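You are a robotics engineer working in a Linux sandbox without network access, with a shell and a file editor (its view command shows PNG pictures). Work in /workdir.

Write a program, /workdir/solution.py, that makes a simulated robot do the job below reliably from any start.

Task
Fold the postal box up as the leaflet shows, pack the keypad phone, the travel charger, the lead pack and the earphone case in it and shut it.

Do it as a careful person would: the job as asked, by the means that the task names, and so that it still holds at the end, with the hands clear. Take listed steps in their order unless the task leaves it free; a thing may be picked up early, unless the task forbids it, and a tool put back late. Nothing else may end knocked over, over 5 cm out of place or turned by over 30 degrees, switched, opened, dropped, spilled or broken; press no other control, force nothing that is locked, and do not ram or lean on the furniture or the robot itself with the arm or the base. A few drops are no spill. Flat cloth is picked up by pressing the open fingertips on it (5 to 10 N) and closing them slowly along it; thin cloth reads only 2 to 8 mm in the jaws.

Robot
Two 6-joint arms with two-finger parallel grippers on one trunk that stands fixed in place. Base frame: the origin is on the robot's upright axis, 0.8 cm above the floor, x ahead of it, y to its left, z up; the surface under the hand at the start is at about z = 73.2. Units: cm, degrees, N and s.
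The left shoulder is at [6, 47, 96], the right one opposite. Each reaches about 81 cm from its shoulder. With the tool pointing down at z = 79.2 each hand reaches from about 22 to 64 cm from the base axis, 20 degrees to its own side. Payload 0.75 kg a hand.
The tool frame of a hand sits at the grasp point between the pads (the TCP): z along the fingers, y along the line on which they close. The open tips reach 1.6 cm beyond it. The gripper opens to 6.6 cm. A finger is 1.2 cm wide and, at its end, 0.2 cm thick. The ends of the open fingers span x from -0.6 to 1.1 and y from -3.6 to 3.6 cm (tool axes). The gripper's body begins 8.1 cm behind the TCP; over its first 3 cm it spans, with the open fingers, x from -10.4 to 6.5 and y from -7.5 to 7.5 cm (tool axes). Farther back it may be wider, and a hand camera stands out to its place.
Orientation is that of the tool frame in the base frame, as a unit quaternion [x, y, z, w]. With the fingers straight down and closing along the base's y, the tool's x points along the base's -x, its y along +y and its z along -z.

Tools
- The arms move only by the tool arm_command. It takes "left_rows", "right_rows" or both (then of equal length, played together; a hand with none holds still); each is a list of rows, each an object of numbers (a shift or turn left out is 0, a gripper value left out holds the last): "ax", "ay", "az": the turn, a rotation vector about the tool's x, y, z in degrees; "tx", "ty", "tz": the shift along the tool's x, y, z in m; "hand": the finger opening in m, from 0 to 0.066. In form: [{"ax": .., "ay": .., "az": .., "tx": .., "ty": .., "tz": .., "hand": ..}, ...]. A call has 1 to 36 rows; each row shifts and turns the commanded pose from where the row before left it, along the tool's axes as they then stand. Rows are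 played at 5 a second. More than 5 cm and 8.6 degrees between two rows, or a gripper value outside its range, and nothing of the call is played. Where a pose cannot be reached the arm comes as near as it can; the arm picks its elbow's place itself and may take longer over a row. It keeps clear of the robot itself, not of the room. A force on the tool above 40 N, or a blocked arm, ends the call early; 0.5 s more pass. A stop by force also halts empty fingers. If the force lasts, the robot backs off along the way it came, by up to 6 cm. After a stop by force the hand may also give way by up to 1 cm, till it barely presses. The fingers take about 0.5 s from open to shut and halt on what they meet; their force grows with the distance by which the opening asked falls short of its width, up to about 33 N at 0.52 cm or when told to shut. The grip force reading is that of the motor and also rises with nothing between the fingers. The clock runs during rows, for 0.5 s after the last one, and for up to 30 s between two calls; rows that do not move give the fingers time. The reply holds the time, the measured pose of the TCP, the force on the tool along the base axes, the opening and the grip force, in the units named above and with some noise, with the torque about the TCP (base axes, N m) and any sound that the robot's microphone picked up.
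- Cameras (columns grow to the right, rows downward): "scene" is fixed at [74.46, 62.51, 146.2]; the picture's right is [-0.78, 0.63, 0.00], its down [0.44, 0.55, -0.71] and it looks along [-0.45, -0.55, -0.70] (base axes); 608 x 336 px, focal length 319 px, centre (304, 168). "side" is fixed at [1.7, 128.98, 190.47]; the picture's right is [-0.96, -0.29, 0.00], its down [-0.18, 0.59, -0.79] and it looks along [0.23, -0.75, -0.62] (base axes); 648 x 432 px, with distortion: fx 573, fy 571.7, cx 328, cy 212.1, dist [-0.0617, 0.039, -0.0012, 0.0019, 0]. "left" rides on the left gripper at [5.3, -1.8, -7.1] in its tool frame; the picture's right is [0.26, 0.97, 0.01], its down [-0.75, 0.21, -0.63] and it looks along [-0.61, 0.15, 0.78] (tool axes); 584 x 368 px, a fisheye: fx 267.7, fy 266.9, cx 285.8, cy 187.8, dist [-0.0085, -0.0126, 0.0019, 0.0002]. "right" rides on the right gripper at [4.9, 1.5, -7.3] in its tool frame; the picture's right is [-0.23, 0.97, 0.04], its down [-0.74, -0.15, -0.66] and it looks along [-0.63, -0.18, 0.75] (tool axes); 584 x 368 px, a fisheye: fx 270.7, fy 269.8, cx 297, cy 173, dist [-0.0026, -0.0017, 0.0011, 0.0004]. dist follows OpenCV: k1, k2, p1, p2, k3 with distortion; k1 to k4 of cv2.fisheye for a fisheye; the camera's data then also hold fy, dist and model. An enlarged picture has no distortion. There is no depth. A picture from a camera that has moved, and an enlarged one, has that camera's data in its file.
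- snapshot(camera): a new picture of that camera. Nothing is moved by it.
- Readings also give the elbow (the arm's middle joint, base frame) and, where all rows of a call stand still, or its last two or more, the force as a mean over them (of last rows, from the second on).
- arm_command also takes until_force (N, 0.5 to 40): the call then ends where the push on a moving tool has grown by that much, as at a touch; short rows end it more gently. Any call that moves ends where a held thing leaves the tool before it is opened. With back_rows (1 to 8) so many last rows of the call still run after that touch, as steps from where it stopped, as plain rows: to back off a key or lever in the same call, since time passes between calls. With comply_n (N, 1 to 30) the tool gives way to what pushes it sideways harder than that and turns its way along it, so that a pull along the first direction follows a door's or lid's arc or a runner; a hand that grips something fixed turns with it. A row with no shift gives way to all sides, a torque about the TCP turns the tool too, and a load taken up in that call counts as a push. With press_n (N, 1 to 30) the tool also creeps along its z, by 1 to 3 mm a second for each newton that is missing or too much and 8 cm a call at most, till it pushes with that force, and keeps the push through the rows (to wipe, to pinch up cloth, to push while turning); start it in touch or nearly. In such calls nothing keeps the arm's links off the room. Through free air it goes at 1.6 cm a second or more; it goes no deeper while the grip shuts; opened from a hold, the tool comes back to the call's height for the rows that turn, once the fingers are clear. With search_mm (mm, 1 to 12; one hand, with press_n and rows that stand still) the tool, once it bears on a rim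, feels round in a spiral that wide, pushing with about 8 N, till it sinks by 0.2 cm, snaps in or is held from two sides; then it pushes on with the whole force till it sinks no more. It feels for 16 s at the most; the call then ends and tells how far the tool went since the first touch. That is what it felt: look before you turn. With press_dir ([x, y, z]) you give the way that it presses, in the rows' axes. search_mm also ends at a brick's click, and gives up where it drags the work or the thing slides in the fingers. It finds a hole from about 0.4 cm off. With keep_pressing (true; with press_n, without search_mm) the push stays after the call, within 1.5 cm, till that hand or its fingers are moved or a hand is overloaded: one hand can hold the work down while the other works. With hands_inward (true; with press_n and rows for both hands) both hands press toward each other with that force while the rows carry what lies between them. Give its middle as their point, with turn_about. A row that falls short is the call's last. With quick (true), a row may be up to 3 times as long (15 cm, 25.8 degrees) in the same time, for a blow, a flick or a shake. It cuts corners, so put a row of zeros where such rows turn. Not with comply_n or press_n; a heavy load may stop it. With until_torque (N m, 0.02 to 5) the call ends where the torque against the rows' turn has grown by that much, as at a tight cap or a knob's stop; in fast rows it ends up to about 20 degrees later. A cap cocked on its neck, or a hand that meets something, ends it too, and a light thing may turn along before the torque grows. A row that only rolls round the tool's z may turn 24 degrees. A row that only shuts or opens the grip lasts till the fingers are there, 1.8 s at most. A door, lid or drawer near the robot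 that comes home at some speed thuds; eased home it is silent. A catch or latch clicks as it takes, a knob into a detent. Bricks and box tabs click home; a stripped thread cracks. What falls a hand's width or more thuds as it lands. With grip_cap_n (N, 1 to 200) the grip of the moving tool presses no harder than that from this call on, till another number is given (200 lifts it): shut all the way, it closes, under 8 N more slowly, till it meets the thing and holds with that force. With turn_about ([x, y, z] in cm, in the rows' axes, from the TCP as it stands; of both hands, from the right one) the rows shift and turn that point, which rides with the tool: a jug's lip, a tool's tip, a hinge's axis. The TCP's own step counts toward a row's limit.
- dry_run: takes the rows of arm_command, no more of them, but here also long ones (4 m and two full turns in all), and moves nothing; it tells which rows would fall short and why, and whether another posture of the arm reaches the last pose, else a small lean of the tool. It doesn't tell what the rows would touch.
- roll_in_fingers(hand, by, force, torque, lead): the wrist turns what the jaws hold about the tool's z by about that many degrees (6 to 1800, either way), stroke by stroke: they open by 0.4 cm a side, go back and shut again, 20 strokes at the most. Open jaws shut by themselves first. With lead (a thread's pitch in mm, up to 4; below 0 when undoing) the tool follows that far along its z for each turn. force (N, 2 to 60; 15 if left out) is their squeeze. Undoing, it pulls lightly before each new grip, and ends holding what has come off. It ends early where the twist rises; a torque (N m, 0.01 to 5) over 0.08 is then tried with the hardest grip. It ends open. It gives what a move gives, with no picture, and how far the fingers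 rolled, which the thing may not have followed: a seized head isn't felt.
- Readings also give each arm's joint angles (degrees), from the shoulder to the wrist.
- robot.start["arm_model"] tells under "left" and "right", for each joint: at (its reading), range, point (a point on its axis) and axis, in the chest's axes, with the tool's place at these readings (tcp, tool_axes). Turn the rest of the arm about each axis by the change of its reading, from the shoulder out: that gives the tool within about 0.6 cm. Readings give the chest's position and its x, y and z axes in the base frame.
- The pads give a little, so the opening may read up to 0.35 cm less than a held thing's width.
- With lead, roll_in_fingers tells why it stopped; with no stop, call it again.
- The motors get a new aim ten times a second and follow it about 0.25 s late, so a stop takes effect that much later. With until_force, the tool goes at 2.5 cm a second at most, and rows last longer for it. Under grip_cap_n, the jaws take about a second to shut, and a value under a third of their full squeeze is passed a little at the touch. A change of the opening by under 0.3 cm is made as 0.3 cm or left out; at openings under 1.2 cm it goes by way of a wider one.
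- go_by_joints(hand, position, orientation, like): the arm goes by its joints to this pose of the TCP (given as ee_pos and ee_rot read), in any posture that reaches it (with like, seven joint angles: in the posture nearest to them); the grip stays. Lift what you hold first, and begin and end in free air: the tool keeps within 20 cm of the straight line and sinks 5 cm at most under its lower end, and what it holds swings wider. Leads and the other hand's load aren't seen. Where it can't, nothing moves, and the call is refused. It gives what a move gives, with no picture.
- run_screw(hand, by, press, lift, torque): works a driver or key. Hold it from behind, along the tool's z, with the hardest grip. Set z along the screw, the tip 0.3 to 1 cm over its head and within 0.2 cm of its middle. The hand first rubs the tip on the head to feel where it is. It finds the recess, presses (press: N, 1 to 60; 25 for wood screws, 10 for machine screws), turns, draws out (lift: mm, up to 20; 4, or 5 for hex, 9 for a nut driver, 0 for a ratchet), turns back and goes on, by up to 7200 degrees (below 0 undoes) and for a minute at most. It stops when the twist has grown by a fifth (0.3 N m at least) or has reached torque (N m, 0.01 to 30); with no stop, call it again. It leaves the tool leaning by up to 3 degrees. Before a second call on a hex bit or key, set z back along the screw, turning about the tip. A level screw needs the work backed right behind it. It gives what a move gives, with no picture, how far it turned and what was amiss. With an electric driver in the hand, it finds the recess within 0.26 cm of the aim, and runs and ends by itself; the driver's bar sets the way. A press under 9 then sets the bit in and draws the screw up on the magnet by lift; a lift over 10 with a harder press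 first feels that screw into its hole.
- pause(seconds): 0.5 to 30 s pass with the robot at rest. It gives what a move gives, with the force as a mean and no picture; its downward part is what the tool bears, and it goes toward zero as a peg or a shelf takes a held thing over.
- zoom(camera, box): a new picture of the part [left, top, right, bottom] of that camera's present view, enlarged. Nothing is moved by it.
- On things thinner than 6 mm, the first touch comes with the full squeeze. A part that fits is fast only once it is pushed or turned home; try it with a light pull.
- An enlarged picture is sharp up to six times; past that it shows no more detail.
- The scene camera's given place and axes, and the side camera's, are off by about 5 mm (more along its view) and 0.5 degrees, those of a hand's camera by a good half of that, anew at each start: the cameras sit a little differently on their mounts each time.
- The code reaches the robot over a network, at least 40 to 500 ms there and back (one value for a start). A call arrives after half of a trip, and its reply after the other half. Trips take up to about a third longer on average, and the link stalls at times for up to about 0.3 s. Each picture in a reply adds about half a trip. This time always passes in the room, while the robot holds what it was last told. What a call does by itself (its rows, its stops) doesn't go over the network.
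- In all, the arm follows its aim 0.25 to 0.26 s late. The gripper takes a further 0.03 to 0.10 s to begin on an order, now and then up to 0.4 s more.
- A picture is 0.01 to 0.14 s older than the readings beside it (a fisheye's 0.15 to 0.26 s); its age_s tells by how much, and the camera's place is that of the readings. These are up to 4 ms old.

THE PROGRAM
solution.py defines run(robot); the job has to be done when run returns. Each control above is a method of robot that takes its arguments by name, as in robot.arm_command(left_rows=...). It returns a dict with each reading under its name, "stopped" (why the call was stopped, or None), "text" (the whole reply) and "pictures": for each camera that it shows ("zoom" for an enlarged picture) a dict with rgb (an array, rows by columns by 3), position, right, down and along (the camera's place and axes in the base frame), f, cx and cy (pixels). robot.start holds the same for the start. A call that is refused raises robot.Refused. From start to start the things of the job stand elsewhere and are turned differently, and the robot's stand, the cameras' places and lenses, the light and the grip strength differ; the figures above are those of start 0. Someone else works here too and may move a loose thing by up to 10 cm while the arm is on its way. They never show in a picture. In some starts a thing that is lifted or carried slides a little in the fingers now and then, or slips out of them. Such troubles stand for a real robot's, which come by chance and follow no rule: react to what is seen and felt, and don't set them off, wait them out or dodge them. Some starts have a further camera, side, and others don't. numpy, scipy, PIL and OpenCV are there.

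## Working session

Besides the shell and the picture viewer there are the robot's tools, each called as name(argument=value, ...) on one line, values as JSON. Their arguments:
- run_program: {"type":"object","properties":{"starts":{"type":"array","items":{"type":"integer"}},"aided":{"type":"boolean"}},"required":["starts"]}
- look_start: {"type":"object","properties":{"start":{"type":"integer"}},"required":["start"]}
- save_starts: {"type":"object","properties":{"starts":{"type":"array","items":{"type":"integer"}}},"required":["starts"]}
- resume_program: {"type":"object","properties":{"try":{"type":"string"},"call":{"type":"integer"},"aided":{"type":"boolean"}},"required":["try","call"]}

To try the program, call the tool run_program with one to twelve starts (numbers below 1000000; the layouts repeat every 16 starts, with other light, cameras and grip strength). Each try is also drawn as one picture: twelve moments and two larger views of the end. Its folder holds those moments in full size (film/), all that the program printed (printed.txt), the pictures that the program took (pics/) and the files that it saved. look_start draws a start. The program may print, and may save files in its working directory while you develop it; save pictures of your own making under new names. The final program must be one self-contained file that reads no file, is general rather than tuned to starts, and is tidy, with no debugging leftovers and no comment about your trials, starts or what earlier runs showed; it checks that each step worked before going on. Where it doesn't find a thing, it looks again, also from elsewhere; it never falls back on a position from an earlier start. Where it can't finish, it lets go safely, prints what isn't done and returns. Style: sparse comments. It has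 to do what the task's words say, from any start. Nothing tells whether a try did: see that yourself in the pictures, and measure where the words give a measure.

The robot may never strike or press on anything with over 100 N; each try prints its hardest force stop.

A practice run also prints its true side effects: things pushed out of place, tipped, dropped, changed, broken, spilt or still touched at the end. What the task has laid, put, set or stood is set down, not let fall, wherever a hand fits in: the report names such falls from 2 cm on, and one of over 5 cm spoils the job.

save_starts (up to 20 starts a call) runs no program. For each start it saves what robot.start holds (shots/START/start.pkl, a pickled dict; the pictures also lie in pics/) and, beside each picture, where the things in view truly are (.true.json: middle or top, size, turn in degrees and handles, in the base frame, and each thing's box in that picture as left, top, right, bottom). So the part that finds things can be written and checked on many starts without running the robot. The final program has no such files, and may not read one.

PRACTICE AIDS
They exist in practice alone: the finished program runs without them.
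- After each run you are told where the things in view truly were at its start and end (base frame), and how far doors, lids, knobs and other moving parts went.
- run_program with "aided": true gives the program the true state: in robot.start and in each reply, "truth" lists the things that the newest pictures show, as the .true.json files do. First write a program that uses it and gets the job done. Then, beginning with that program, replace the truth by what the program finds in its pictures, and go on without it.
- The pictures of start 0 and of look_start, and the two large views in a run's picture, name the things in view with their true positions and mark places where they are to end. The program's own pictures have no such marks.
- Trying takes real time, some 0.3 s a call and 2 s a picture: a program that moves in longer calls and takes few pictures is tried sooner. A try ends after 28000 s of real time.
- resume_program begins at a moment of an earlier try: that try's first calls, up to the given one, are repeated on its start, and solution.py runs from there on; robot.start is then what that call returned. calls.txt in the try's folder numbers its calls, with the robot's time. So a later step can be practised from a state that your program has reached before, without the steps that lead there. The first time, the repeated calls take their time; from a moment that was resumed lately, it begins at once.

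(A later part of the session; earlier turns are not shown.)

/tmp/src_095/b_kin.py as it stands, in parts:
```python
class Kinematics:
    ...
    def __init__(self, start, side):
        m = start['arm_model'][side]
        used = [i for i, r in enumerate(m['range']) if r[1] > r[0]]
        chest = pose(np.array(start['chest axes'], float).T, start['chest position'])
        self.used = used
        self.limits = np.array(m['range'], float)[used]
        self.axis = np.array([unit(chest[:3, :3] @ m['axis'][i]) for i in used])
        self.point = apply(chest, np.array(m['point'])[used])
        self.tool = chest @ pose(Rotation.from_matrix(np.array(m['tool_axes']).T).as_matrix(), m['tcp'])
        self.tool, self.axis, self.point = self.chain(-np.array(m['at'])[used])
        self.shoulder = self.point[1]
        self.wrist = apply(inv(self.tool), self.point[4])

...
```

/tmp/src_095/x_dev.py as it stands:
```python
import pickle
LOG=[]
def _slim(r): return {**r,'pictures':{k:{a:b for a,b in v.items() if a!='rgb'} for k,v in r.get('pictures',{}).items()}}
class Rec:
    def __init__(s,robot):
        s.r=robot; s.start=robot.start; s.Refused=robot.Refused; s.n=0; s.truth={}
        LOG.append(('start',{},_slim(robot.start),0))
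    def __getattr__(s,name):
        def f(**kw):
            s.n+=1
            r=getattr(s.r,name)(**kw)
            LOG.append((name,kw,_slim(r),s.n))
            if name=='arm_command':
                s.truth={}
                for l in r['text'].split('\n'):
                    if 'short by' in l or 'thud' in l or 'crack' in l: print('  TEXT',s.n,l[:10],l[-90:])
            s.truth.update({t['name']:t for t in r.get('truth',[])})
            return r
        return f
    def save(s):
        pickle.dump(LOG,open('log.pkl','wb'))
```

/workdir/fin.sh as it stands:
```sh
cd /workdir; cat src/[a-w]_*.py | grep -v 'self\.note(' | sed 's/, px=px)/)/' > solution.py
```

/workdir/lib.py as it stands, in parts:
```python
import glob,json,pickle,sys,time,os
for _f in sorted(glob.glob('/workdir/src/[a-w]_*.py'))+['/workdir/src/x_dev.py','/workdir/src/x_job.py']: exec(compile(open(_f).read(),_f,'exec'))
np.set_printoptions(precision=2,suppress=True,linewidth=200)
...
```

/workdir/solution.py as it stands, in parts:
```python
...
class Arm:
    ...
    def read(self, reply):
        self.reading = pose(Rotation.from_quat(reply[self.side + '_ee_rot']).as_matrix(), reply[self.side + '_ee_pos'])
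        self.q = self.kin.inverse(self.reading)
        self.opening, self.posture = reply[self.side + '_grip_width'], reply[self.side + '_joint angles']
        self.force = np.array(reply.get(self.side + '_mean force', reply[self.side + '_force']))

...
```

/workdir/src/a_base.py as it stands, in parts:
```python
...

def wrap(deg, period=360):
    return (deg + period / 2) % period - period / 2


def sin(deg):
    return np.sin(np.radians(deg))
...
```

```bash
cd /workdir; sed -n 1420,1770p solution.py
```

```text
        def line(p, ring, margin):
            return apply(shift(p.x, p.y) @ turn(Z, p.yaw), ring * vec(p.depth + margin, p.width + margin, 0)[..., None, :])[..., :2]

        def cost(p):
            return (sample(wood, line(p, ring, -11) - grid[0, :2]) - sample(wood, line(p, ring, -2) - grid[0, :2])).sum(1)

        ranges = dict(x=(40, 58, 75), y=(-20, 0, 20), yaw=(-25, 0, 25), depth=(62, 70, 78), width=(108, 120, 132))
        best = min((self.search(cost, ranges, 50) for _ in range(4)), key=lambda p: p.score)
        self.top = line(best, vec(*rectangle(-0.5, 0.5, -0.5, 0.5).T, 0), 0)
        self.walls = [prism(line(best, vec(*rectangle(-2, 2, -2, -0.5).T, 0), 0), 0, 300)]

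    def find_item(self, name, sights, on_edge=False):
        """Notes the thing where most of these pictures agree that it lies."""
        others = self.things(self.items.get(name))
        found = [(weight, item) for sight in sights for weight, item in sight.spot(name, on_edge, self.table, self.top, self.scenery())
                 if name != 'travel charger' or distance(others, item.place[:3, 3]) > 0]

        def support(entry):
            return entry[0] + sum(weight for weight, item in found if gap(item.place, entry[1].place)[0] < 1.5)

        if found:
            self.items[name] = max(found, key=support)[1]
        return bool(found)

    def find_clutter(self, sights):
        """Other things on the mat look bright from some sides only; within reach, where a false one would hinder, from all."""
        grid, share = self.plan_view(sights, [sight.card + sight.pale for sight in sights])
        known = self.fixtures + self.things() + self.box.solids(None, self.box.place)
        share = cv2.medianBlur(share.reshape(110, -1), 5).ravel() * (distance(known, grid) > 4) * (outside_by(self.top, grid) < -4)
        for hull in clumps(grid[share > 0.18, :2], 1):
            place, length, width = enclosing(hull, self.table)
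            solid = prism(rectangle(-length, length, -width, width) / 2, -12, 12) @ inv(place)
            if width > 6 and share[distance([solid], grid) < 0].max() > np.interp(place[0, 3], (50, 62), (0.9, 0.45)):
                self.fixtures.append(solid)

    def viewpoints(self, arm, target, near, far, slant=52, count=1000):
        """Free poses, as joint angles, from which the hand's camera has the target just beyond the fingers."""
        draw = self.random.uniform
        R = rot(Z, draw(-180, 180, count)) @ rot(X, slant * draw(0, 1, count) ** 0.7) @ rot(Z, draw(-180, 180, count)) @ DOWN
        T = pose(R, target + draw(-3, 3, (count, 3)) * (1, 1, 0)) @ shift(z=-draw(near, far, count)) @ turn(X, draw(-24, -8, count)) @ inv(arm.camera)
        cost, q = self.hand_cost(arm, T, WIDE, self.box.solids(None, self.box.place), room=4)
        other, balls = self.other(arm), arm.balls(q, WIDE)
        cost += self.crowding(balls, other.balls(other.aim, other.opening)) + short_of(-T[:, 2, 2], 0.45)
        cost += short_of(distance(self.fixtures + [PLATFORM], balls[0][:, :-7]) - balls[1][:-7], 3).max(1)
        return q[cost == 0]

    def look_from(self, arm, q):
        with suppress(Failed):
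            self.travel(arm, arm.true_pose(q), WIDE, rest=2)
        return self.snap(arm)

    def tour(self, arm, count=12):
        """Pictures of the blank with the joints in as many different positions as may be."""
        options = self.viewpoints(arm, apply(self.box.place, 7.5 * Y) + 8 * arm.sign * Y, 24, 36)
        chosen, sights = [arm.aim], []
        for _ in range(count):
            chosen.append(options[norm((options[:, None] - chosen) / options.std(0)).min(1).argmax()])
        while len(chosen) > 1:
            chosen = sorted(chosen[1:], key=lambda q: gap(arm.goal, arm.true_pose(q))[1] + np.abs(q - arm.aim).max())
            sights.append(self.look_from(arm, chosen[0]))
        self.park(arm)
        return sights

    def peek(self, pts, near, far, slant=52):
        """A picture by a free hand, from where the fewest of these points are hidden."""
        def hidden(option):
            arm, q = option
            sights[arm].T = arm.camera_pose(q)
            return 0.001 * np.abs(q - arm.aim).max() - sights[arm].sees(pts, hiding).mean()

        sights, hiding = {arm: Sight(arm.picture, arm, self.arms, WIDE) for arm in self.arms if not arm.engaged}, self.scenery()
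        options = [(arm, q) for arm in sights for q in self.viewpoints(arm, pts.mean(0), near, far, slant)[:15]]
        return [self.look_from(*min(options, key=hidden))] if options else []

    def overview(self):
        return [self.snap(camera) for camera in self.stands + self.arms]

    def close_ups(self):
        pts = apply(self.box.place, self.box.outline())
        return [self.enlarge(stand, np.vstack([pts, pts + 5 * Z])) for stand in self.stands]

    def survey(self):
        sights = self.overview()
        for _ in range(3):
            self.find_blank(sights)
            self.find_leaflet(sights)
            self.find_top(sights)
            early = self.close_ups()
            for arm in self.arms:
                self.park(arm)
            first = self.close_ups() + self.overview()
            self.find_blank(first)
            toured = [sight for arm in self.arms for sight in self.tour(arm)]
            sights = self.overview()
            every = early + first + toured + sights
            self.balance(every, apply(self.box.place, FACES.point), CARD_TINT, (40, 85))
            self.calibrate(every, (2.5, 2, 1.5, 1, 0.6, 0.4, 0.25))
            if self.agreement(toured) > 0.65 and min(self.agreement(first), self.agreement(sights)) > 0.45:
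                break
        else:
            raise Failed('the blank is not to be found')
        self.find_leaflet(every)
        self.find_top(toured + sights)
        for name in ITEMS:
            if not self.find_item(name, toured + sights):
                self.locate(name)
        self.find_clutter(toured + sights)

    def look(self, loose=()):
        sights = self.close_ups() + [self.snap(arm) for arm in self.arms]
        wanted = EDGES.panel == list(PANELS).index(loose[0].names[0] if loose else 'front')
        for _ in range(3):
            if self.measure(sights, loose):
                return True
            frames = (self.box.place @ stacked(self.box.panels()))[EDGES.panel[wanted]]
            sights += self.peek(carried(frames, EDGES.point[wanted]), 18, 30) or self.overview()
        if self.agreement(sights) < 0.4:
            raise Failed('the box does not look as it should')
        return False

    def locate(self, name):
        """Looks at a thing from close above, and all over the table where it is not there."""
        def found(sights):
            return self.find_item(name, sights) or attempt > 2 and self.find_item(name, sights, True)

        for attempt in range(10):
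            if name in self.items and found(self.peek(self.items[name].corners(1), 20, 29, 20 + 4 * attempt)):
                return self.items[name]
            if attempt == 1:
                for arm in self.arms:
                    self.park(arm)
            if not found(self.overview()) and attempt:
                found(self.peek(block((35, 55), np.add((-8, 8), (35, -35, 12, -12)[attempt % 4]), [self.table]), 28, 38))
        raise Failed(f'the {name} is not to be found')


FREE = np.zeros(6)


class Handler(Surveyor):
    """Brings a hand to its work, and takes the things from one place to another."""

    def gather(self):
        for arm in self.arms:
            if arm.drift > 0.01 and not any(each.engaged for each in self.arms):
                self.realign(arm)
                if arm.drift > 0.2:
                    self.park(arm)
                    self.realign(arm)

    def hover(self, arm, T, opening):
        self.gather()
        self.travel(arm, self.box.place @ T @ shift(z=-7), opening)

    def descend(self, arm, T, short=1.2):
        arm.engaged = True
        self.move(arm, self.box.place @ T @ shift(z=-short))
        self.settle(arm)
        self.move(arm, self.box.place @ T, step=short / 3)

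    def press(self, arm, T, force):
        self.hover(arm, T, 0)
        self.descend(arm, T)
        self.move(arm, arm.goal, wrench(-min(force, 18) * Z, TIP_Z * arm.goal[:3, 2]))
        if force > 18:
            most = min(26 / norm(arm.force), 4.9 / arm.give(arm.aim, arm.push)[1], force / 18)
            self.move(arm, arm.goal, arm.push * max(most, 0.9))

    def withdraw(self, arm):
        if not arm.engaged:
            return
        if arm.push.any():
            self.move(arm, arm.goal, FREE)
        self.move(arm, arm.goal @ shift(z=[-1.5, -7]), step=1.6)
        arm.engaged, arm.bias = False, FREE

    def release(self):
        """The hand that presses harder leaves last."""
        for arm in sorted(self.arms, key=lambda arm: -arm.push[2]):
            with suppress(Failed, self.robot.Refused):
                self.withdraw(arm)

    def clear_hands(self):
        self.release()
        for arm in self.arms:
            with suppress(Failed, self.robot.Refused):
                self.park(arm)

    def pick(self, p, item):
        arm = p.arm
        T = item.place @ Put.grip(p)
        self.gather()
        self.travel(arm, T @ shift(3, 0, -11), WIDE, rest=2)
        sight = self.snap(arm)
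        seen = self.find_item(item.name, [sight], item.on_edge) or sight.shows(item)
        if not seen or gap(item.place, self.items[item.name].place)[0] > 1.2:
            raise Failed(f'the {item.name} has moved')
        for T in T @ shift(y=[0, 0.5, -0.5]):
            arm.bias = FREE
            self.move(arm, shift(z=item.size[2] + 3) @ T)
            self.descend(arm, inv(self.box.place) @ shift(z=item.size[2] - 1.3) @ T, 1.8)
            self.settle(arm, 0.5, 1)
            if (arm.pose - arm.goal)[2, 3] < 0.55:
                break
        else:
            raise Failed(f'the fingers do not get round the {item.name}')
        self.move(arm, T, step=0.4)
        self.jaws(arm, 0, rest=5, grip_cap_n=9)
        if abs(arm.opening - item.size[1]) > 1.3:
            raise Failed(f'the {item.name} is not in the jaws')
        arm.load = self.items[item.name] = item

    def flight(self, arm, target, grip):
        """The hand's poses on the lowest easy way of its load, bowed round what stands high and turning either way."""
        item, t = arm.load, np.linspace(0, 1, 25)
        straight = np.array([blend(item.place, target, share) for share in t])
        card, panels = apply(self.box.place, self.box.points()), self.box.solids(None, self.box.place)

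        def way(bow, extra):
            places = shift(bow * sin(180 * t)) @ straight @ turn(Z, extra * t)
            off, tops = outside_by(item.outline(), apply(inv(places), card)), card[:, 2] - self.table
            heights = np.maximum(np.where(off < 3.5, tops + 1.3, 3.3), np.where(off < 9, tops - 5, 0)).max(1)
            poses = shift(z=heights) @ places @ grip
            cost, q = self.hand_cost(arm, poses, WIDE, panels, room=1, but=item)
            cost += short_of(-outside_by(self.top, places[:, :3, 3]), 4) + 0.05 * heights
            return cost.max() + 0.003 * np.abs(np.diff(q, axis=0)).sum(), poses

        return min((way(*option) for option in product((0, -5, -10, -16, 5, 10), (0, 360, -360))), key=lambda entry: entry[0])[1]

    def fly(self, arm, target, grip):
        self.move(arm, self.flight(arm, target, grip), step=1.6, angle=7)
        self.settle(arm)
        arm.load.place = target
        if arm.opening < 1:
            raise Failed(f'the {arm.load.name} has slipped out')

    def transfer(self, p, item, target, boxed=False):
        """Takes a thing to a target; one in the box goes with the box if that is moved meanwhile."""
        arm, grip, slot = p.arm, Put.grip(p), inv(self.box.place) @ target
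        self.park(self.other(arm))
        try:
            self.pick(p, item)
            self.move(arm, shift(z=0.8) @ arm.goal, step=0.4)
            self.fly(arm, target, grip)
            if boxed:
                self.look()
                target = self.box.place @ slot
                if gap(item.place, target)[0] > 0.5:
                    self.fly(arm, target, grip)
            self.move(arm, shift(z=[2.5, 0.6]) @ target @ grip, step=1)
            self.settle(arm, 0.2, 1)
            self.move(arm, shift(z=-0.1) @ target @ grip, step=0.25)
            self.jaws(arm, arm.opening + 0.7, rest=2)
        finally:
            if arm.load:
                spot = arm.pose @ inv(grip)
                item.place = shift(*spot[:2, 3], self.table) @ turn(Z, heading(spot))
            self.let_go(arm)

    def let_go(self, arm):
        """Sets down what the hand still holds, and lifts the fingers clear."""
        held, arm.load = arm.load and arm.asked == 0 and arm.opening > 1, None
        if held:
            self.move(arm, shift(z=self.table + 2.2 - arm.goal[2, 3]) @ arm.goal, step=0.5)
        if arm.engaged:
            self.jaws(arm, arm.asked or arm.opening + 1, grip_cap_n=200)
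            self.move(arm, shift(z=[2.5, 8]) @ arm.goal, step=1.2)
        arm.engaged, arm.bias = False, FREE

    def in_reach(self, item):
        return self.by_either(lambda arm, p: self.hand_cost(arm, item.place @ Put.grip(p), WIDE, [], but=item)[0], Put.ranges).fault < 0.7

    def set_aside(self, name, taken):
        """Moves a thing to within easy reach and away from the points that the work will take up."""
        item, card = self.locate(name), np.vstack([apply(self.box.place, self.box.points()), *taken])

        def place(p):
            return shift(p.dx, p.dy) @ item.place @ turn(Z, p.yaw)

        def cost(arm, p):
            middle = place(p)[:, :3, 3]
            free = [norm(middle[:, None, :2] - card[:, :2]).min(1) - 2, distance(self.things(item) + self.fixtures, middle), -outside_by(self.top, middle)]
            total = sum(self.grasp_cost(arm, item, T @ Put.grip(p), self.box.place) for T in (item.place, place(p)))
            return total + 0.2 * short_of(57, norm((middle - arm.kin.shoulder)[:, :2])) + short_of(np.min(free, 0), item.size[0] / 2 + 3)

        p = self.by_either(cost, dict(dx=(-30, 0, 30), dy=(-40, 0, 40), yaw=(-90, 0, 90), **Fetch.ranges), 40, self.stance(Fetch(item)))
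        if self.grasp_cost(p.arm, item, item.place @ Put.grip(p), self.box.place) < 2 and p.fault < 5:
            self.transfer(p, item, place(p))


class Folder(Handler):
    """Carries out the moves on the box."""

    def play(self, arm, stages, jaws=True, more=0, rest=0, step=0.7, angle=5.0):
        """Plays stages while the other hand takes up what the table's friction cannot; returns how far it trails."""
        place, holder = self.box.place, self.other(arm)
        poses = place @ [stage.pose for stage in stages]
        points = [apply(T, TIP_Z * Z) if stage.point is None else apply(place, stage.point) for stage, T in zip(stages, poses)]
        forces = np.array([stage.push + more * stage.way for stage in stages]) @ place[:3, :3].T
        tracks = {arm: self.track(arm, poses, wrench(forces, points - poses[:, :3, 3]),
                                  [stage.opening for stage in stages] if jaws else None, step, angle)}
        if holder.engaged:
            level = np.array([push[:3] * (1, 1, 0) for _, push, _ in tracks[arm]])
            shares = np.linspace(1, 0, 11)[:, None, None] * (1 - 2.5 / np.maximum(norm(level), 2.5))[:, None]
            pushes = wrench(holder.push[2] * Z - shares * level, TIP_Z * holder.goal[:3, 2]).swapaxes(0, 1)
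            tracks[holder] = [(holder.aim, row[short_of(holder.MOST_GIVE, holder.give(holder.aim, row)[1]).argmin()], None)
                              for row in pushes]
        self.send(tracks, rest)
        return self.trailing(arm, points[-1])

    def trailing(self, arm, point):
        return (point - apply(arm.pose @ inv(arm.goal), point)) @ self.box.place[:3, :3]

    def drive(self, arm, stages, piece, stuck=4.0):
        """Plays stages piece by piece; what the hand trails by is made up partly by force and partly by way."""
        force = lead = 0
        for i in list(range(0, len(stages), piece)) + [-1, -1]:
            part = stages[i:][:piece]
            soft = arm.give(arm.aim, wrench(self.box.place[:3, :3] @ part[-1].way))[1]
            miss = self.play(arm, part, more=np.clip(force + lead / soft, -5, 14))
            lag = miss @ part[-1].way
            if part[-1] is stages[-1] and lag < 0.15 or norm(miss) > 2.5 and lag < 0 or lag > stuck:
                break
            share = 1 / (1 + 25 * soft ** 2)
            force, lead = force + 0.7 * lag * (1 - share) / soft, lead + 0.7 * lag * share
        return miss

    def prepare(self, move):
        """Finds a stance; where there is none, makes room and moves the box first."""
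        p = self.stance(move)
        for _ in range(3):
            p = self.stance(move, p) if p.fault > 0.3 else p
            if p.fault < 0.5:
                break
            target, better = self.place_for(move)
            if better.fault > p.fault - 0.3:
                break
            tips = [apply(target @ stage.pose, np.vstack(fingers(stage.opening))[::8]) for stage in move.stages(better)]
            self.clear(np.vstack(tips + [apply(blend(self.box.place, target, t), self.box.points()) for t in (0.3, 0.65, 1)]))
            self.carry(target)
            if move.item:
                move.item = self.locate(move.item.name)
            p = self.stance(move, better)
        if p.fault > 4:
            raise Failed('the hands find no room')
        return p

    def clear(self, taken):
        sights = self.overview()
        for name in ITEMS:
            if name not in self.packed:
```

```bash
cd /workdir; sed -n 1770,2110p solution.py
```

```text
            if name not in self.packed:
                self.find_item(name, sights)
                if distance([self.items[name].solid], taken).min() < 1.2:
                    self.set_aside(name, [taken])

    def carry(self, target):
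        for share, bow in ((1, 0), (1, 3), (0.5, 0), (0.5, 2), (0.25, 0)):
            goal, angles = blend(self.box.place, target, share), self.box.angles
            if max(np.divide(gap(self.box.place, goal), (0.6, 2))) < 1:
                return
            moves = [Carry(self.box, name, goal, bow) for name in ('side+', 'side-', 'front') if angles[name] > 70]
            moves += [Drag(self.box, goal, bow)] * (angles['back'] < 5)
            move, p = min(((move, self.stance(move)) for move in moves), key=lambda pair: pair[1].score + 0.3 * bool(pair[0].hold))
            if p.fault < 1 / share:
                break
        before = self.box.place
        (self.drag if move.hold else self.pull)(move, p)
        self.box.place = goal
        for arm in self.arms:
            self.withdraw(arm)
        self.look()
        for name in self.packed:
            self.items[name].place = self.box.place @ inv(before) @ self.items[name].place

    def pull(self, move, p):
        self.park(self.other(p.arm))
        self.hover(p.arm, move.grip(p), 4.0)
        self.confirm()
        self.descend(p.arm, move.grip(p), 3.5)
        self.jaws(p.arm, 0)
        self.play(p.arm, move.stages(p, 8), False, step=1.2, angle=3)
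        self.settle(p.arm, 0.3)
        self.jaws(p.arm, 4.0)

    def drag(self, move, p):
        spots, tracks = {p.arm: move.grip(p), self.other(p.arm): move.hold.pose(p)}, {}
        far, wide = gap(np.eye(4), move.lift)
        lifts = np.array([stage.lift for stage in move.stages(p, int(far + wide / 2) + 3)])
        for arm, T in spots.items():
            self.press(arm, T, move.hold.force)
            poses = self.box.place @ lifts @ T
            ways = np.gradient(poses[:, :3, 3], axis=0)
            pushes = wrench(move.hold.force * (0.25 * ways / (norm(ways)[:, None] + 0.05) - Z))
            tracks[arm] = [(q, push, None) for q, push in zip(arm.joints(poses), pushes)]
        self.confirm()
        self.send(tracks)

    def confirm(self, within=2.0):
        """Looks whether the box is still in its place; a hand that has gone to look comes back."""
        before, waiting = self.box.place, [(arm, arm.goal, arm.asked) for arm in self.arms]
        if not self.look() or gap(before, self.box.place)[0] > within:
            raise Failed('the box has moved')
        for arm, T, opening in waiting:
            if gap(arm.goal, T)[0] > 1:
                self.travel(arm, T, opening)

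    def lift(self, move, p):
        """Takes a flat panel up by friction, far enough for its edge to stay off the table."""
        arm = p.arm
        for thrust in move.thrust * np.roll([1, 1.25, 0.8, 1.4, 1], 3 * self.baffled):
            if not move.flat():
                return
            self.descend(arm, move.beside(p).pose)
            flat = move.stage(p, {}, move.first_lean, 0, -6)
            down = 2 if arm.digs_in(-(self.box.place @ self.box.crease(move.name))[:3, 1]) else 6
            self.play(arm, [flat._replace(pose=shift(z=-0.4) @ move.beside(p).pose), move.stage(p, {}, move.first_lean, thrust, -down),
                            move.stage(p, {}, p.lean, thrust, -1)], step=0.3, angle=3)
            self.play(arm, [move.lifted(p, t * move.top, thrust) for t in (0.15, 0.4, 0.7, 1)], step=2, angle=8)
            self.play(arm, [move.lifted(p, 0.7 * move.top, 0.3 * thrust), move.beside(p)], step=0.4)
            self.look([group._replace(low=0, high=min(group.high, self.box.angles[group.names[0]] + 42)) for group in move.loose])
        raise Failed(f'the {move.name} does not come up')

    def begin(self, move):
        p = self.prepare(move)
        self.press(self.other(p.arm), move.hold.pose(p), move.hold.force)
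        self.hover(p.arm, *move.stages(p)[0][:2])
        self.confirm()
        return p

    def swing(self, move):
        p = self.begin(move)
        self.lift(move, p)
        if move.beside(p).opening != p.arm.asked:
            self.withdraw(p.arm)
            self.hover(p.arm, *move.beside(p)[:2])
        self.descend(p.arm, move.beside(p).pose)
        self.drive(p.arm, move.stroke(p), 4)
        return p

    def sweep(self, move):
        p = self.swing(move)
        self.box.angles.update({name: max(set_after(angle), self.box.angles[name]) for name, angle in move.bent(move.to).items()})
        self.play(p.arm, [move.swung(p, angle) for angle in np.linspace(move.to, move.edge()[1] - 15, 9)[1:]], step=1.5)
        self.withdraw(p.arm)

    def roll(self, move):
        p = self.swing(move)
        self.drive(p.arm, [move.rolled(p, t) for t in np.linspace(0, 4, 12)], 3)
        holder = self.other(p.arm)
        self.move(holder, holder.goal, 0.3 * holder.push)
        self.play(p.arm, [move.rolled(p, t) for t in np.linspace(4, 5, 6)])
        for force in (0, 10, 14, 18, 20):
            self.jaws(p.arm, 0, rest=3)
            if force and not self.heard:
                # The tabs stand over their slots; rocking the grip draws them down.
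                self.play(p.arm, [move.rolled(p, 7)], False, force, angle=2)
            self.send({p.arm: [(p.arm.aim, FREE, p.arm.opening + wider) for wider in np.repeat((0.35, 0.7, 1.05), 3)]})
            if self.heard or p.arm.opening > 3.7:
                break
            self.play(p.arm, [move.rolled(p, 6)], False)
        self.box.angles.update(LOCKED)
        self.play(p.arm, [move.rolled(p, 3.5)._replace(push=np.zeros(3))])
        self.withdraw(p.arm)

    def tuck(self, move):
        p = self.begin(move)
        stages = move.stroke(p)
        self.descend(p.arm, stages[0].pose)
        self.drive(p.arm, stages[1:], 5)
        self.play(p.arm, [move.stage(p, angle)._replace(push=np.zeros(3)) for angle in (140, 110, 80)], step=1.5)
        self.withdraw(p.arm)

    def put(self, move):
        if not self.in_reach(move.item):
            self.prepare(Fetch(move.item))
            self.set_aside(move.item.name, [])
            return
        p = self.prepare(move)
        self.transfer(p, move.item, self.box.place @ move.slot @ turn(Z, p.flip), True)

    def together(self, places, *stages):
        """Plays a stage for each hand, by where that hand takes the box to be; returns how far each trails."""
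        tracks, points = {}, {}
        for (arm, place), stage in zip(places.items(), stages):
            T, points[arm] = place @ stage.pose, apply(place, stage.point)
            tracks[arm] = self.track(arm, T, wrench(place[:3, :3] @ stage.push, points[arm] - T[:3, 3]), stage.opening, 0.4, 2.5)
        self.send(tracks)
        return {arm: self.trailing(arm, point) for arm, point in points.items()}

    def bring_lid(self, move, p):
        """The box slides against the front hand meanwhile; returns where each hand has felt it."""
        rear, front = p.arm, self.other(p.arm)
        self.hover(front, Guide.pose(p), 0)
        front.engaged = True
        self.hover(rear, *move.beside(p)[:2])
        self.confirm()
        self.descend(front, Guide.pose(p))
        self.descend(rear, move.beside(p).pose)
        miss = self.drive(rear, move.stroke(p), 4)
        if miss[2] < -1:
            raise Failed('the wings do not go in')
        self.box.angles.update(move.bent(move.to))
        touched = apply(inv(self.box.place) @ front.pose, TIP_Z * Z)[1] + WALL_Y + HALF
        places = {rear: self.box.place @ shift(y=-miss[1]), front: self.box.place @ shift(y=touched)}
        self.together({rear: places[rear]}, move.behind(p, 0.5, 1.5))
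        self.withdraw(front)
        self.confirm(1.5)
        return places

    def lead_flap(self, move, p, places):
        front, lid = self.other(p.arm), max(self.box.angles['lid'], 68)

        def pinch(*how):
            stage = move.pinch(p, *how)
            return self.together(places, move.behind(p, max(stage.push[1], 0) + 0.8), stage)[front]

        def goes_in(most):
            for flap in (72, 90, most):
                if pinch(lid, flap, 3, 0.8)[1] > 0.9:
                    raise Failed('the flap is caught')
                self.settle(front, 0.25, 1)
            for arm in places:
                self.settle(arm, tries=1)
            return pinch(80, most)[2] > -0.9

        astride = move.pinch(p, lid, 55)
        self.hover(front, *astride[:2])
        self.descend(front, inv(self.box.place) @ places[front] @ astride.pose, 3)
        if lid < 80 and not any(goes_in(most) for most in (99, 108, 117)):
            raise Failed('the flap does not go in')
        for how in ((83, 70, 1.8, 2), (84, 40, 2.5, 2), (88, 35, 3.5, 3), (91, 35, 3.5, 5), (89, 35, 3.5, 0))[lid >= 80:]:
            pinch(*how)
        self.box.angles.update(back=88, lid=92, flap=88)

    def shut(self, move):
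        self.box.angles['flap'] = min(self.box.angles['flap'], 70)
        p = self.prepare(move)
        front = self.other(p.arm)
        try:
            self.lead_flap(move, p, self.bring_lid(move, p))
        finally:
            # A lid that does not hold gets the room and the time to show it.
            if front.engaged:
                self.withdraw(front)
                self.move(front, self.box.place @ Guide.pose(p, -13, 13, 25, front.asked))
            self.clear_hands()
            self.robot.pause(seconds=10)


ON_BASE, ON_LID = Press((-7, 0, 7), (-6, 0, 6)), Press((-7, 0, 7), (16, 21.7, 27))
WALLS, WINGS = ['side+', 'side-'], ['wing+', 'wing-']
EARS = [end + ' ear' + tag for end in ('front', 'back') for tag in '+-']


class Job(Folder):
    """The leaflet's steps, each repeated till the pictures show it done."""

    doubtful = ()

    def find_box_again(self):
        self.follow(self.overview(), slice(None), 30)
        self.look(self.doubtful)

    def attempt(self, work, move):
        self.doubtful = move.loose
        try:
            work(move)
            self.baffled = False
        except Failed as trouble:
            self.baffled = True
            print('trying again:', trouble)
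        self.release()
        self.look(move.loose)

    def fold(self, names, least, work, plan):
        """Works on creases, the handiest first; plan makes the move from a crease's name and its tries so far."""
        tries = dict.fromkeys(names, 0)
        while True:
            due = [name for name in names if self.box.angles[name] < least - 1.5 * tries[name]]
            if not due:
                return
            name = min(due, key=lambda name: self.stance(plan(name, 0)).score) if due[1:] else due[0]
            if tries[name] == 5:
                raise Failed(f'the {name} does not stay folded')
            self.attempt(work, plan(name, tries[name]))
            tries[name] += 1

    def raise_sides(self):
        self.fold(WALLS, 87, self.sweep, lambda name, tries: Sweep(self.box, name, ON_BASE, 171 + 2 * tries))

    def turn_in_ears(self):
        self.fold(EARS, 86, self.tuck, lambda name, tries: Tuck(self.box, name, ON_BASE, 169 + 2 * tries))
        self.fold(WALLS, 87, self.sweep, lambda name, tries: Sweep(self.box, name, ON_BASE, 97 + 18 * tries))

    def repeat(self, done, work, plan, trouble):
        tries = 0
        while not done():
            if tries == 3:
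                raise Failed(trouble)
            self.attempt(work, plan())
            tries += 1

    def roll_front_wall(self):
        self.repeat(lambda: self.heard and self.box.angles['front'] > 82, self.roll, lambda: Roll(self.box, ON_BASE),
                    'the front wall does not lock')
        self.box.angles.update(LOCKED)

    def fold_lid_edges(self):
        self.fold(WINGS, 89, self.sweep, lambda name, tries: Sweep(self.box, name, ON_LID, 172 + 2 * tries))
        self.fold(['flap'], 55, self.sweep, lambda name, tries: Sweep(self.box, name, Press((-7, 0, 7), (17.5, 20, 24)), 122 + 6 * tries))

    def raise_back_wall(self):
        self.fold(['back'], 20, self.sweep, lambda name, tries: Lid(self.box, Press((-7, 0, 7), (-5, 0, 4), 15), 106))

    @staticmethod
    def slot(item):
        """Two rows, with room for the fingers beside each thing."""
        long, wide = item.size[:2] / 2
        x, y, yaw = {'earphone case': (8.4 - wide, 3.7, 90), 'keypad phone': (long - 9.4, 6.8 - wide, 0),
                     'lead pack': (long - 9.2, wide - 5.2, 0), 'travel charger': (5.2, wide - 5.1, 0)}[item.name]
        return shift(x, y, HALF) @ turn(Z, yaw)

    def check_packed(self, name):
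        try:
            item = self.locate(name)
        except Failed:
            # The box may have come to hide it.
            self.prepare(Fetch(self.items[name]))
            item = self.locate(name)
        corners = apply(inv(self.box.place), item.corners(-0.4))
        self.packed.discard(name)
        if (outside_by(rectangle(-10.6, 10.6, -7.5, 8), corners) < 0).all():
            self.packed.add(name)
        return name in self.packed

    def pack(self):
        for name in ('earphone case', 'keypad phone', 'lead pack', 'travel charger') * 2:
            for _ in range(4):
                if not self.check_packed(name):
                    self.attempt(self.put, Put(self.items[name], self.slot(self.items[name])))
                else:
                    break
        if len(self.packed) < len(ITEMS):
            raise Failed('not in the box: ' + ', '.join(set(ITEMS) - self.packed))

    def is_shut(self):
        """Seen from low down, a lid that stood ajar would show against the table beyond the box."""
        def beyond(camera):
            return ajar[~blocked([body], camera[:3, 3], unit(ajar - camera[:3, 3]), 999)]

        angles, body = self.box.angles, prism(rectangle(-11.6, 11.6, -9.1, 9.1), -1, 5.35) @ inv(self.box.place)
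        if angles['back'] + angles['lid'] < 155:
            return False
        ajar = apply(self.box.place, block(np.linspace(-10.2, 10.2, 21), (-6.8, -6, -5, -4), [6.1]))
        options = [(arm, q) for arm in self.arms for q in self.viewpoints(arm, ajar.mean(0), 24, 36, 76)]
        for arm, q in sorted(options, key=lambda option: -len(beyond(option[0].camera_pose(option[1]))))[:10:2]:
            sight = self.look_from(arm, q)
            pts = beyond(sight.T)
            if len(pts) and (sight.sees(pts, [PLATFORM]) & (sample(sight.card, sight.pixels(pts)) < 0.3)).mean() > 0.6:
                angles.update(back=88, lid=92)
                return True
        angles['lid'] = min(angles['lid'], 84)
        return False

    def shut_lid(self):
        self.look([Loose([name], self.box.angles[name] - 14, self.box.angles[name] + 14) for name in ('back', 'lid')])
        self.repeat(self.is_shut, self.shut, lambda: Shut(self.box), 'the lid does not stay shut')


def run(robot):
    job = Job(robot)
    steps = [job.survey, job.raise_sides, job.turn_in_ears, job.roll_front_wall, job.fold_lid_edges, job.raise_back_wall,
             job.pack, job.shut_lid]
    for _ in range(4):
        try:
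            while steps:
                steps[0]()
                steps.pop(0)
            return
        except (Failed, robot.Refused, ValueError) as trouble:
            print(trouble)
            if steps[0] not in (job.survey, job.find_box_again):
                steps.insert(0, job.find_box_again)
        finally:
            job.clear_hands()
    print('not done:', ', '.join(step.__name__.replace('_', ' ') for step in steps))
```

```bash
cd /workdir; cp solution.py old/solution_103.py
python3 - <<'E'
import re
p='src/a_base.py'; s=open(p).read()
w='def wrap(deg, period=360):\n    return (deg + period / 2) % period - period / 2\n\n\n'
assert w in s; open(p,'w').write(s.replace(w,''))
p='src/x_dev.py'; s=open(p).read(); open(p,'w').write('\n\n'+w+s)
p='src/b_kin.py'; s=open(p).read(); assert '        self.used = used\n' in s; open(p,'w').write(s.replace('        self.used = used\n',''))
p='src/c_box.py'; s=open(p).read(); print(repr(s[:30]))
if not s.startswith('\n\n'): open(p,'w').write('\n'+s)
E
bash fin.sh; diff old/solution_103.py solution.py
python3 - <<'E'
import ast,collections
src=open('/workdir/solution.py').read(); t=ast.parse(src)
load=collections.Counter(); defs=set()
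for n in ast.walk(t):
    if isinstance(n,ast.Name): (load.update([n.id]) if isinstance(n.ctx,ast.Load) else defs.add(n.id))
    elif isinstance(n,ast.Attribute): (load.update([n.attr]) if isinstance(n.ctx,ast.Load) else defs.add(n.attr))
    elif isinstance(n,(ast.FunctionDef,ast.ClassDef)): defs.add(n.name)
    elif isinstance(n,ast.alias): defs.add(n.asname or n.name)
print(sorted(d for d in defs if not load[d]))
E
grep -n "open(\|truth\|pickle\|imwrite\|\.save" solution.py; python3 -c "import sys; sys.path.insert(0,'/workdir'); import solution; print('ok')"; grep -n "#" solution.py
```

```text
"\n# The blank's die cut, flat: "
80,83d79
< def wrap(deg, period=360):
<     return (deg + period / 2) % period - period / 2
< 
< 
214d209
<         self.used = used
258a254
> 
['_', 'run']
ok
256:# The blank's die cut, flat: x across it, y from the front wall to the lid, z up from the card's middle.
380:# Rough length, width and height, and the colour that marks each thing.
581:                # A wall that folds away from a finger counts as lost, too.
851:# One moment of a move, in the box's frame: the working hand, the creases as bent then, the push that it takes.
957:    # The inner fingertip's distance from the wall and its height, the lean, two creases, the push inward and down.
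963:        # A wall that is already curled is raised by the outer finger.
1041:        # A lid that has been shut before is pushed near its crease, or its wings would come down on the ears.
1870:                # The tabs stand over their slots; rocking the grip draws them down.
1957:            # A lid that does not hold gets the room and the time to show it.
2042:            # The box may have come to hide it.
```

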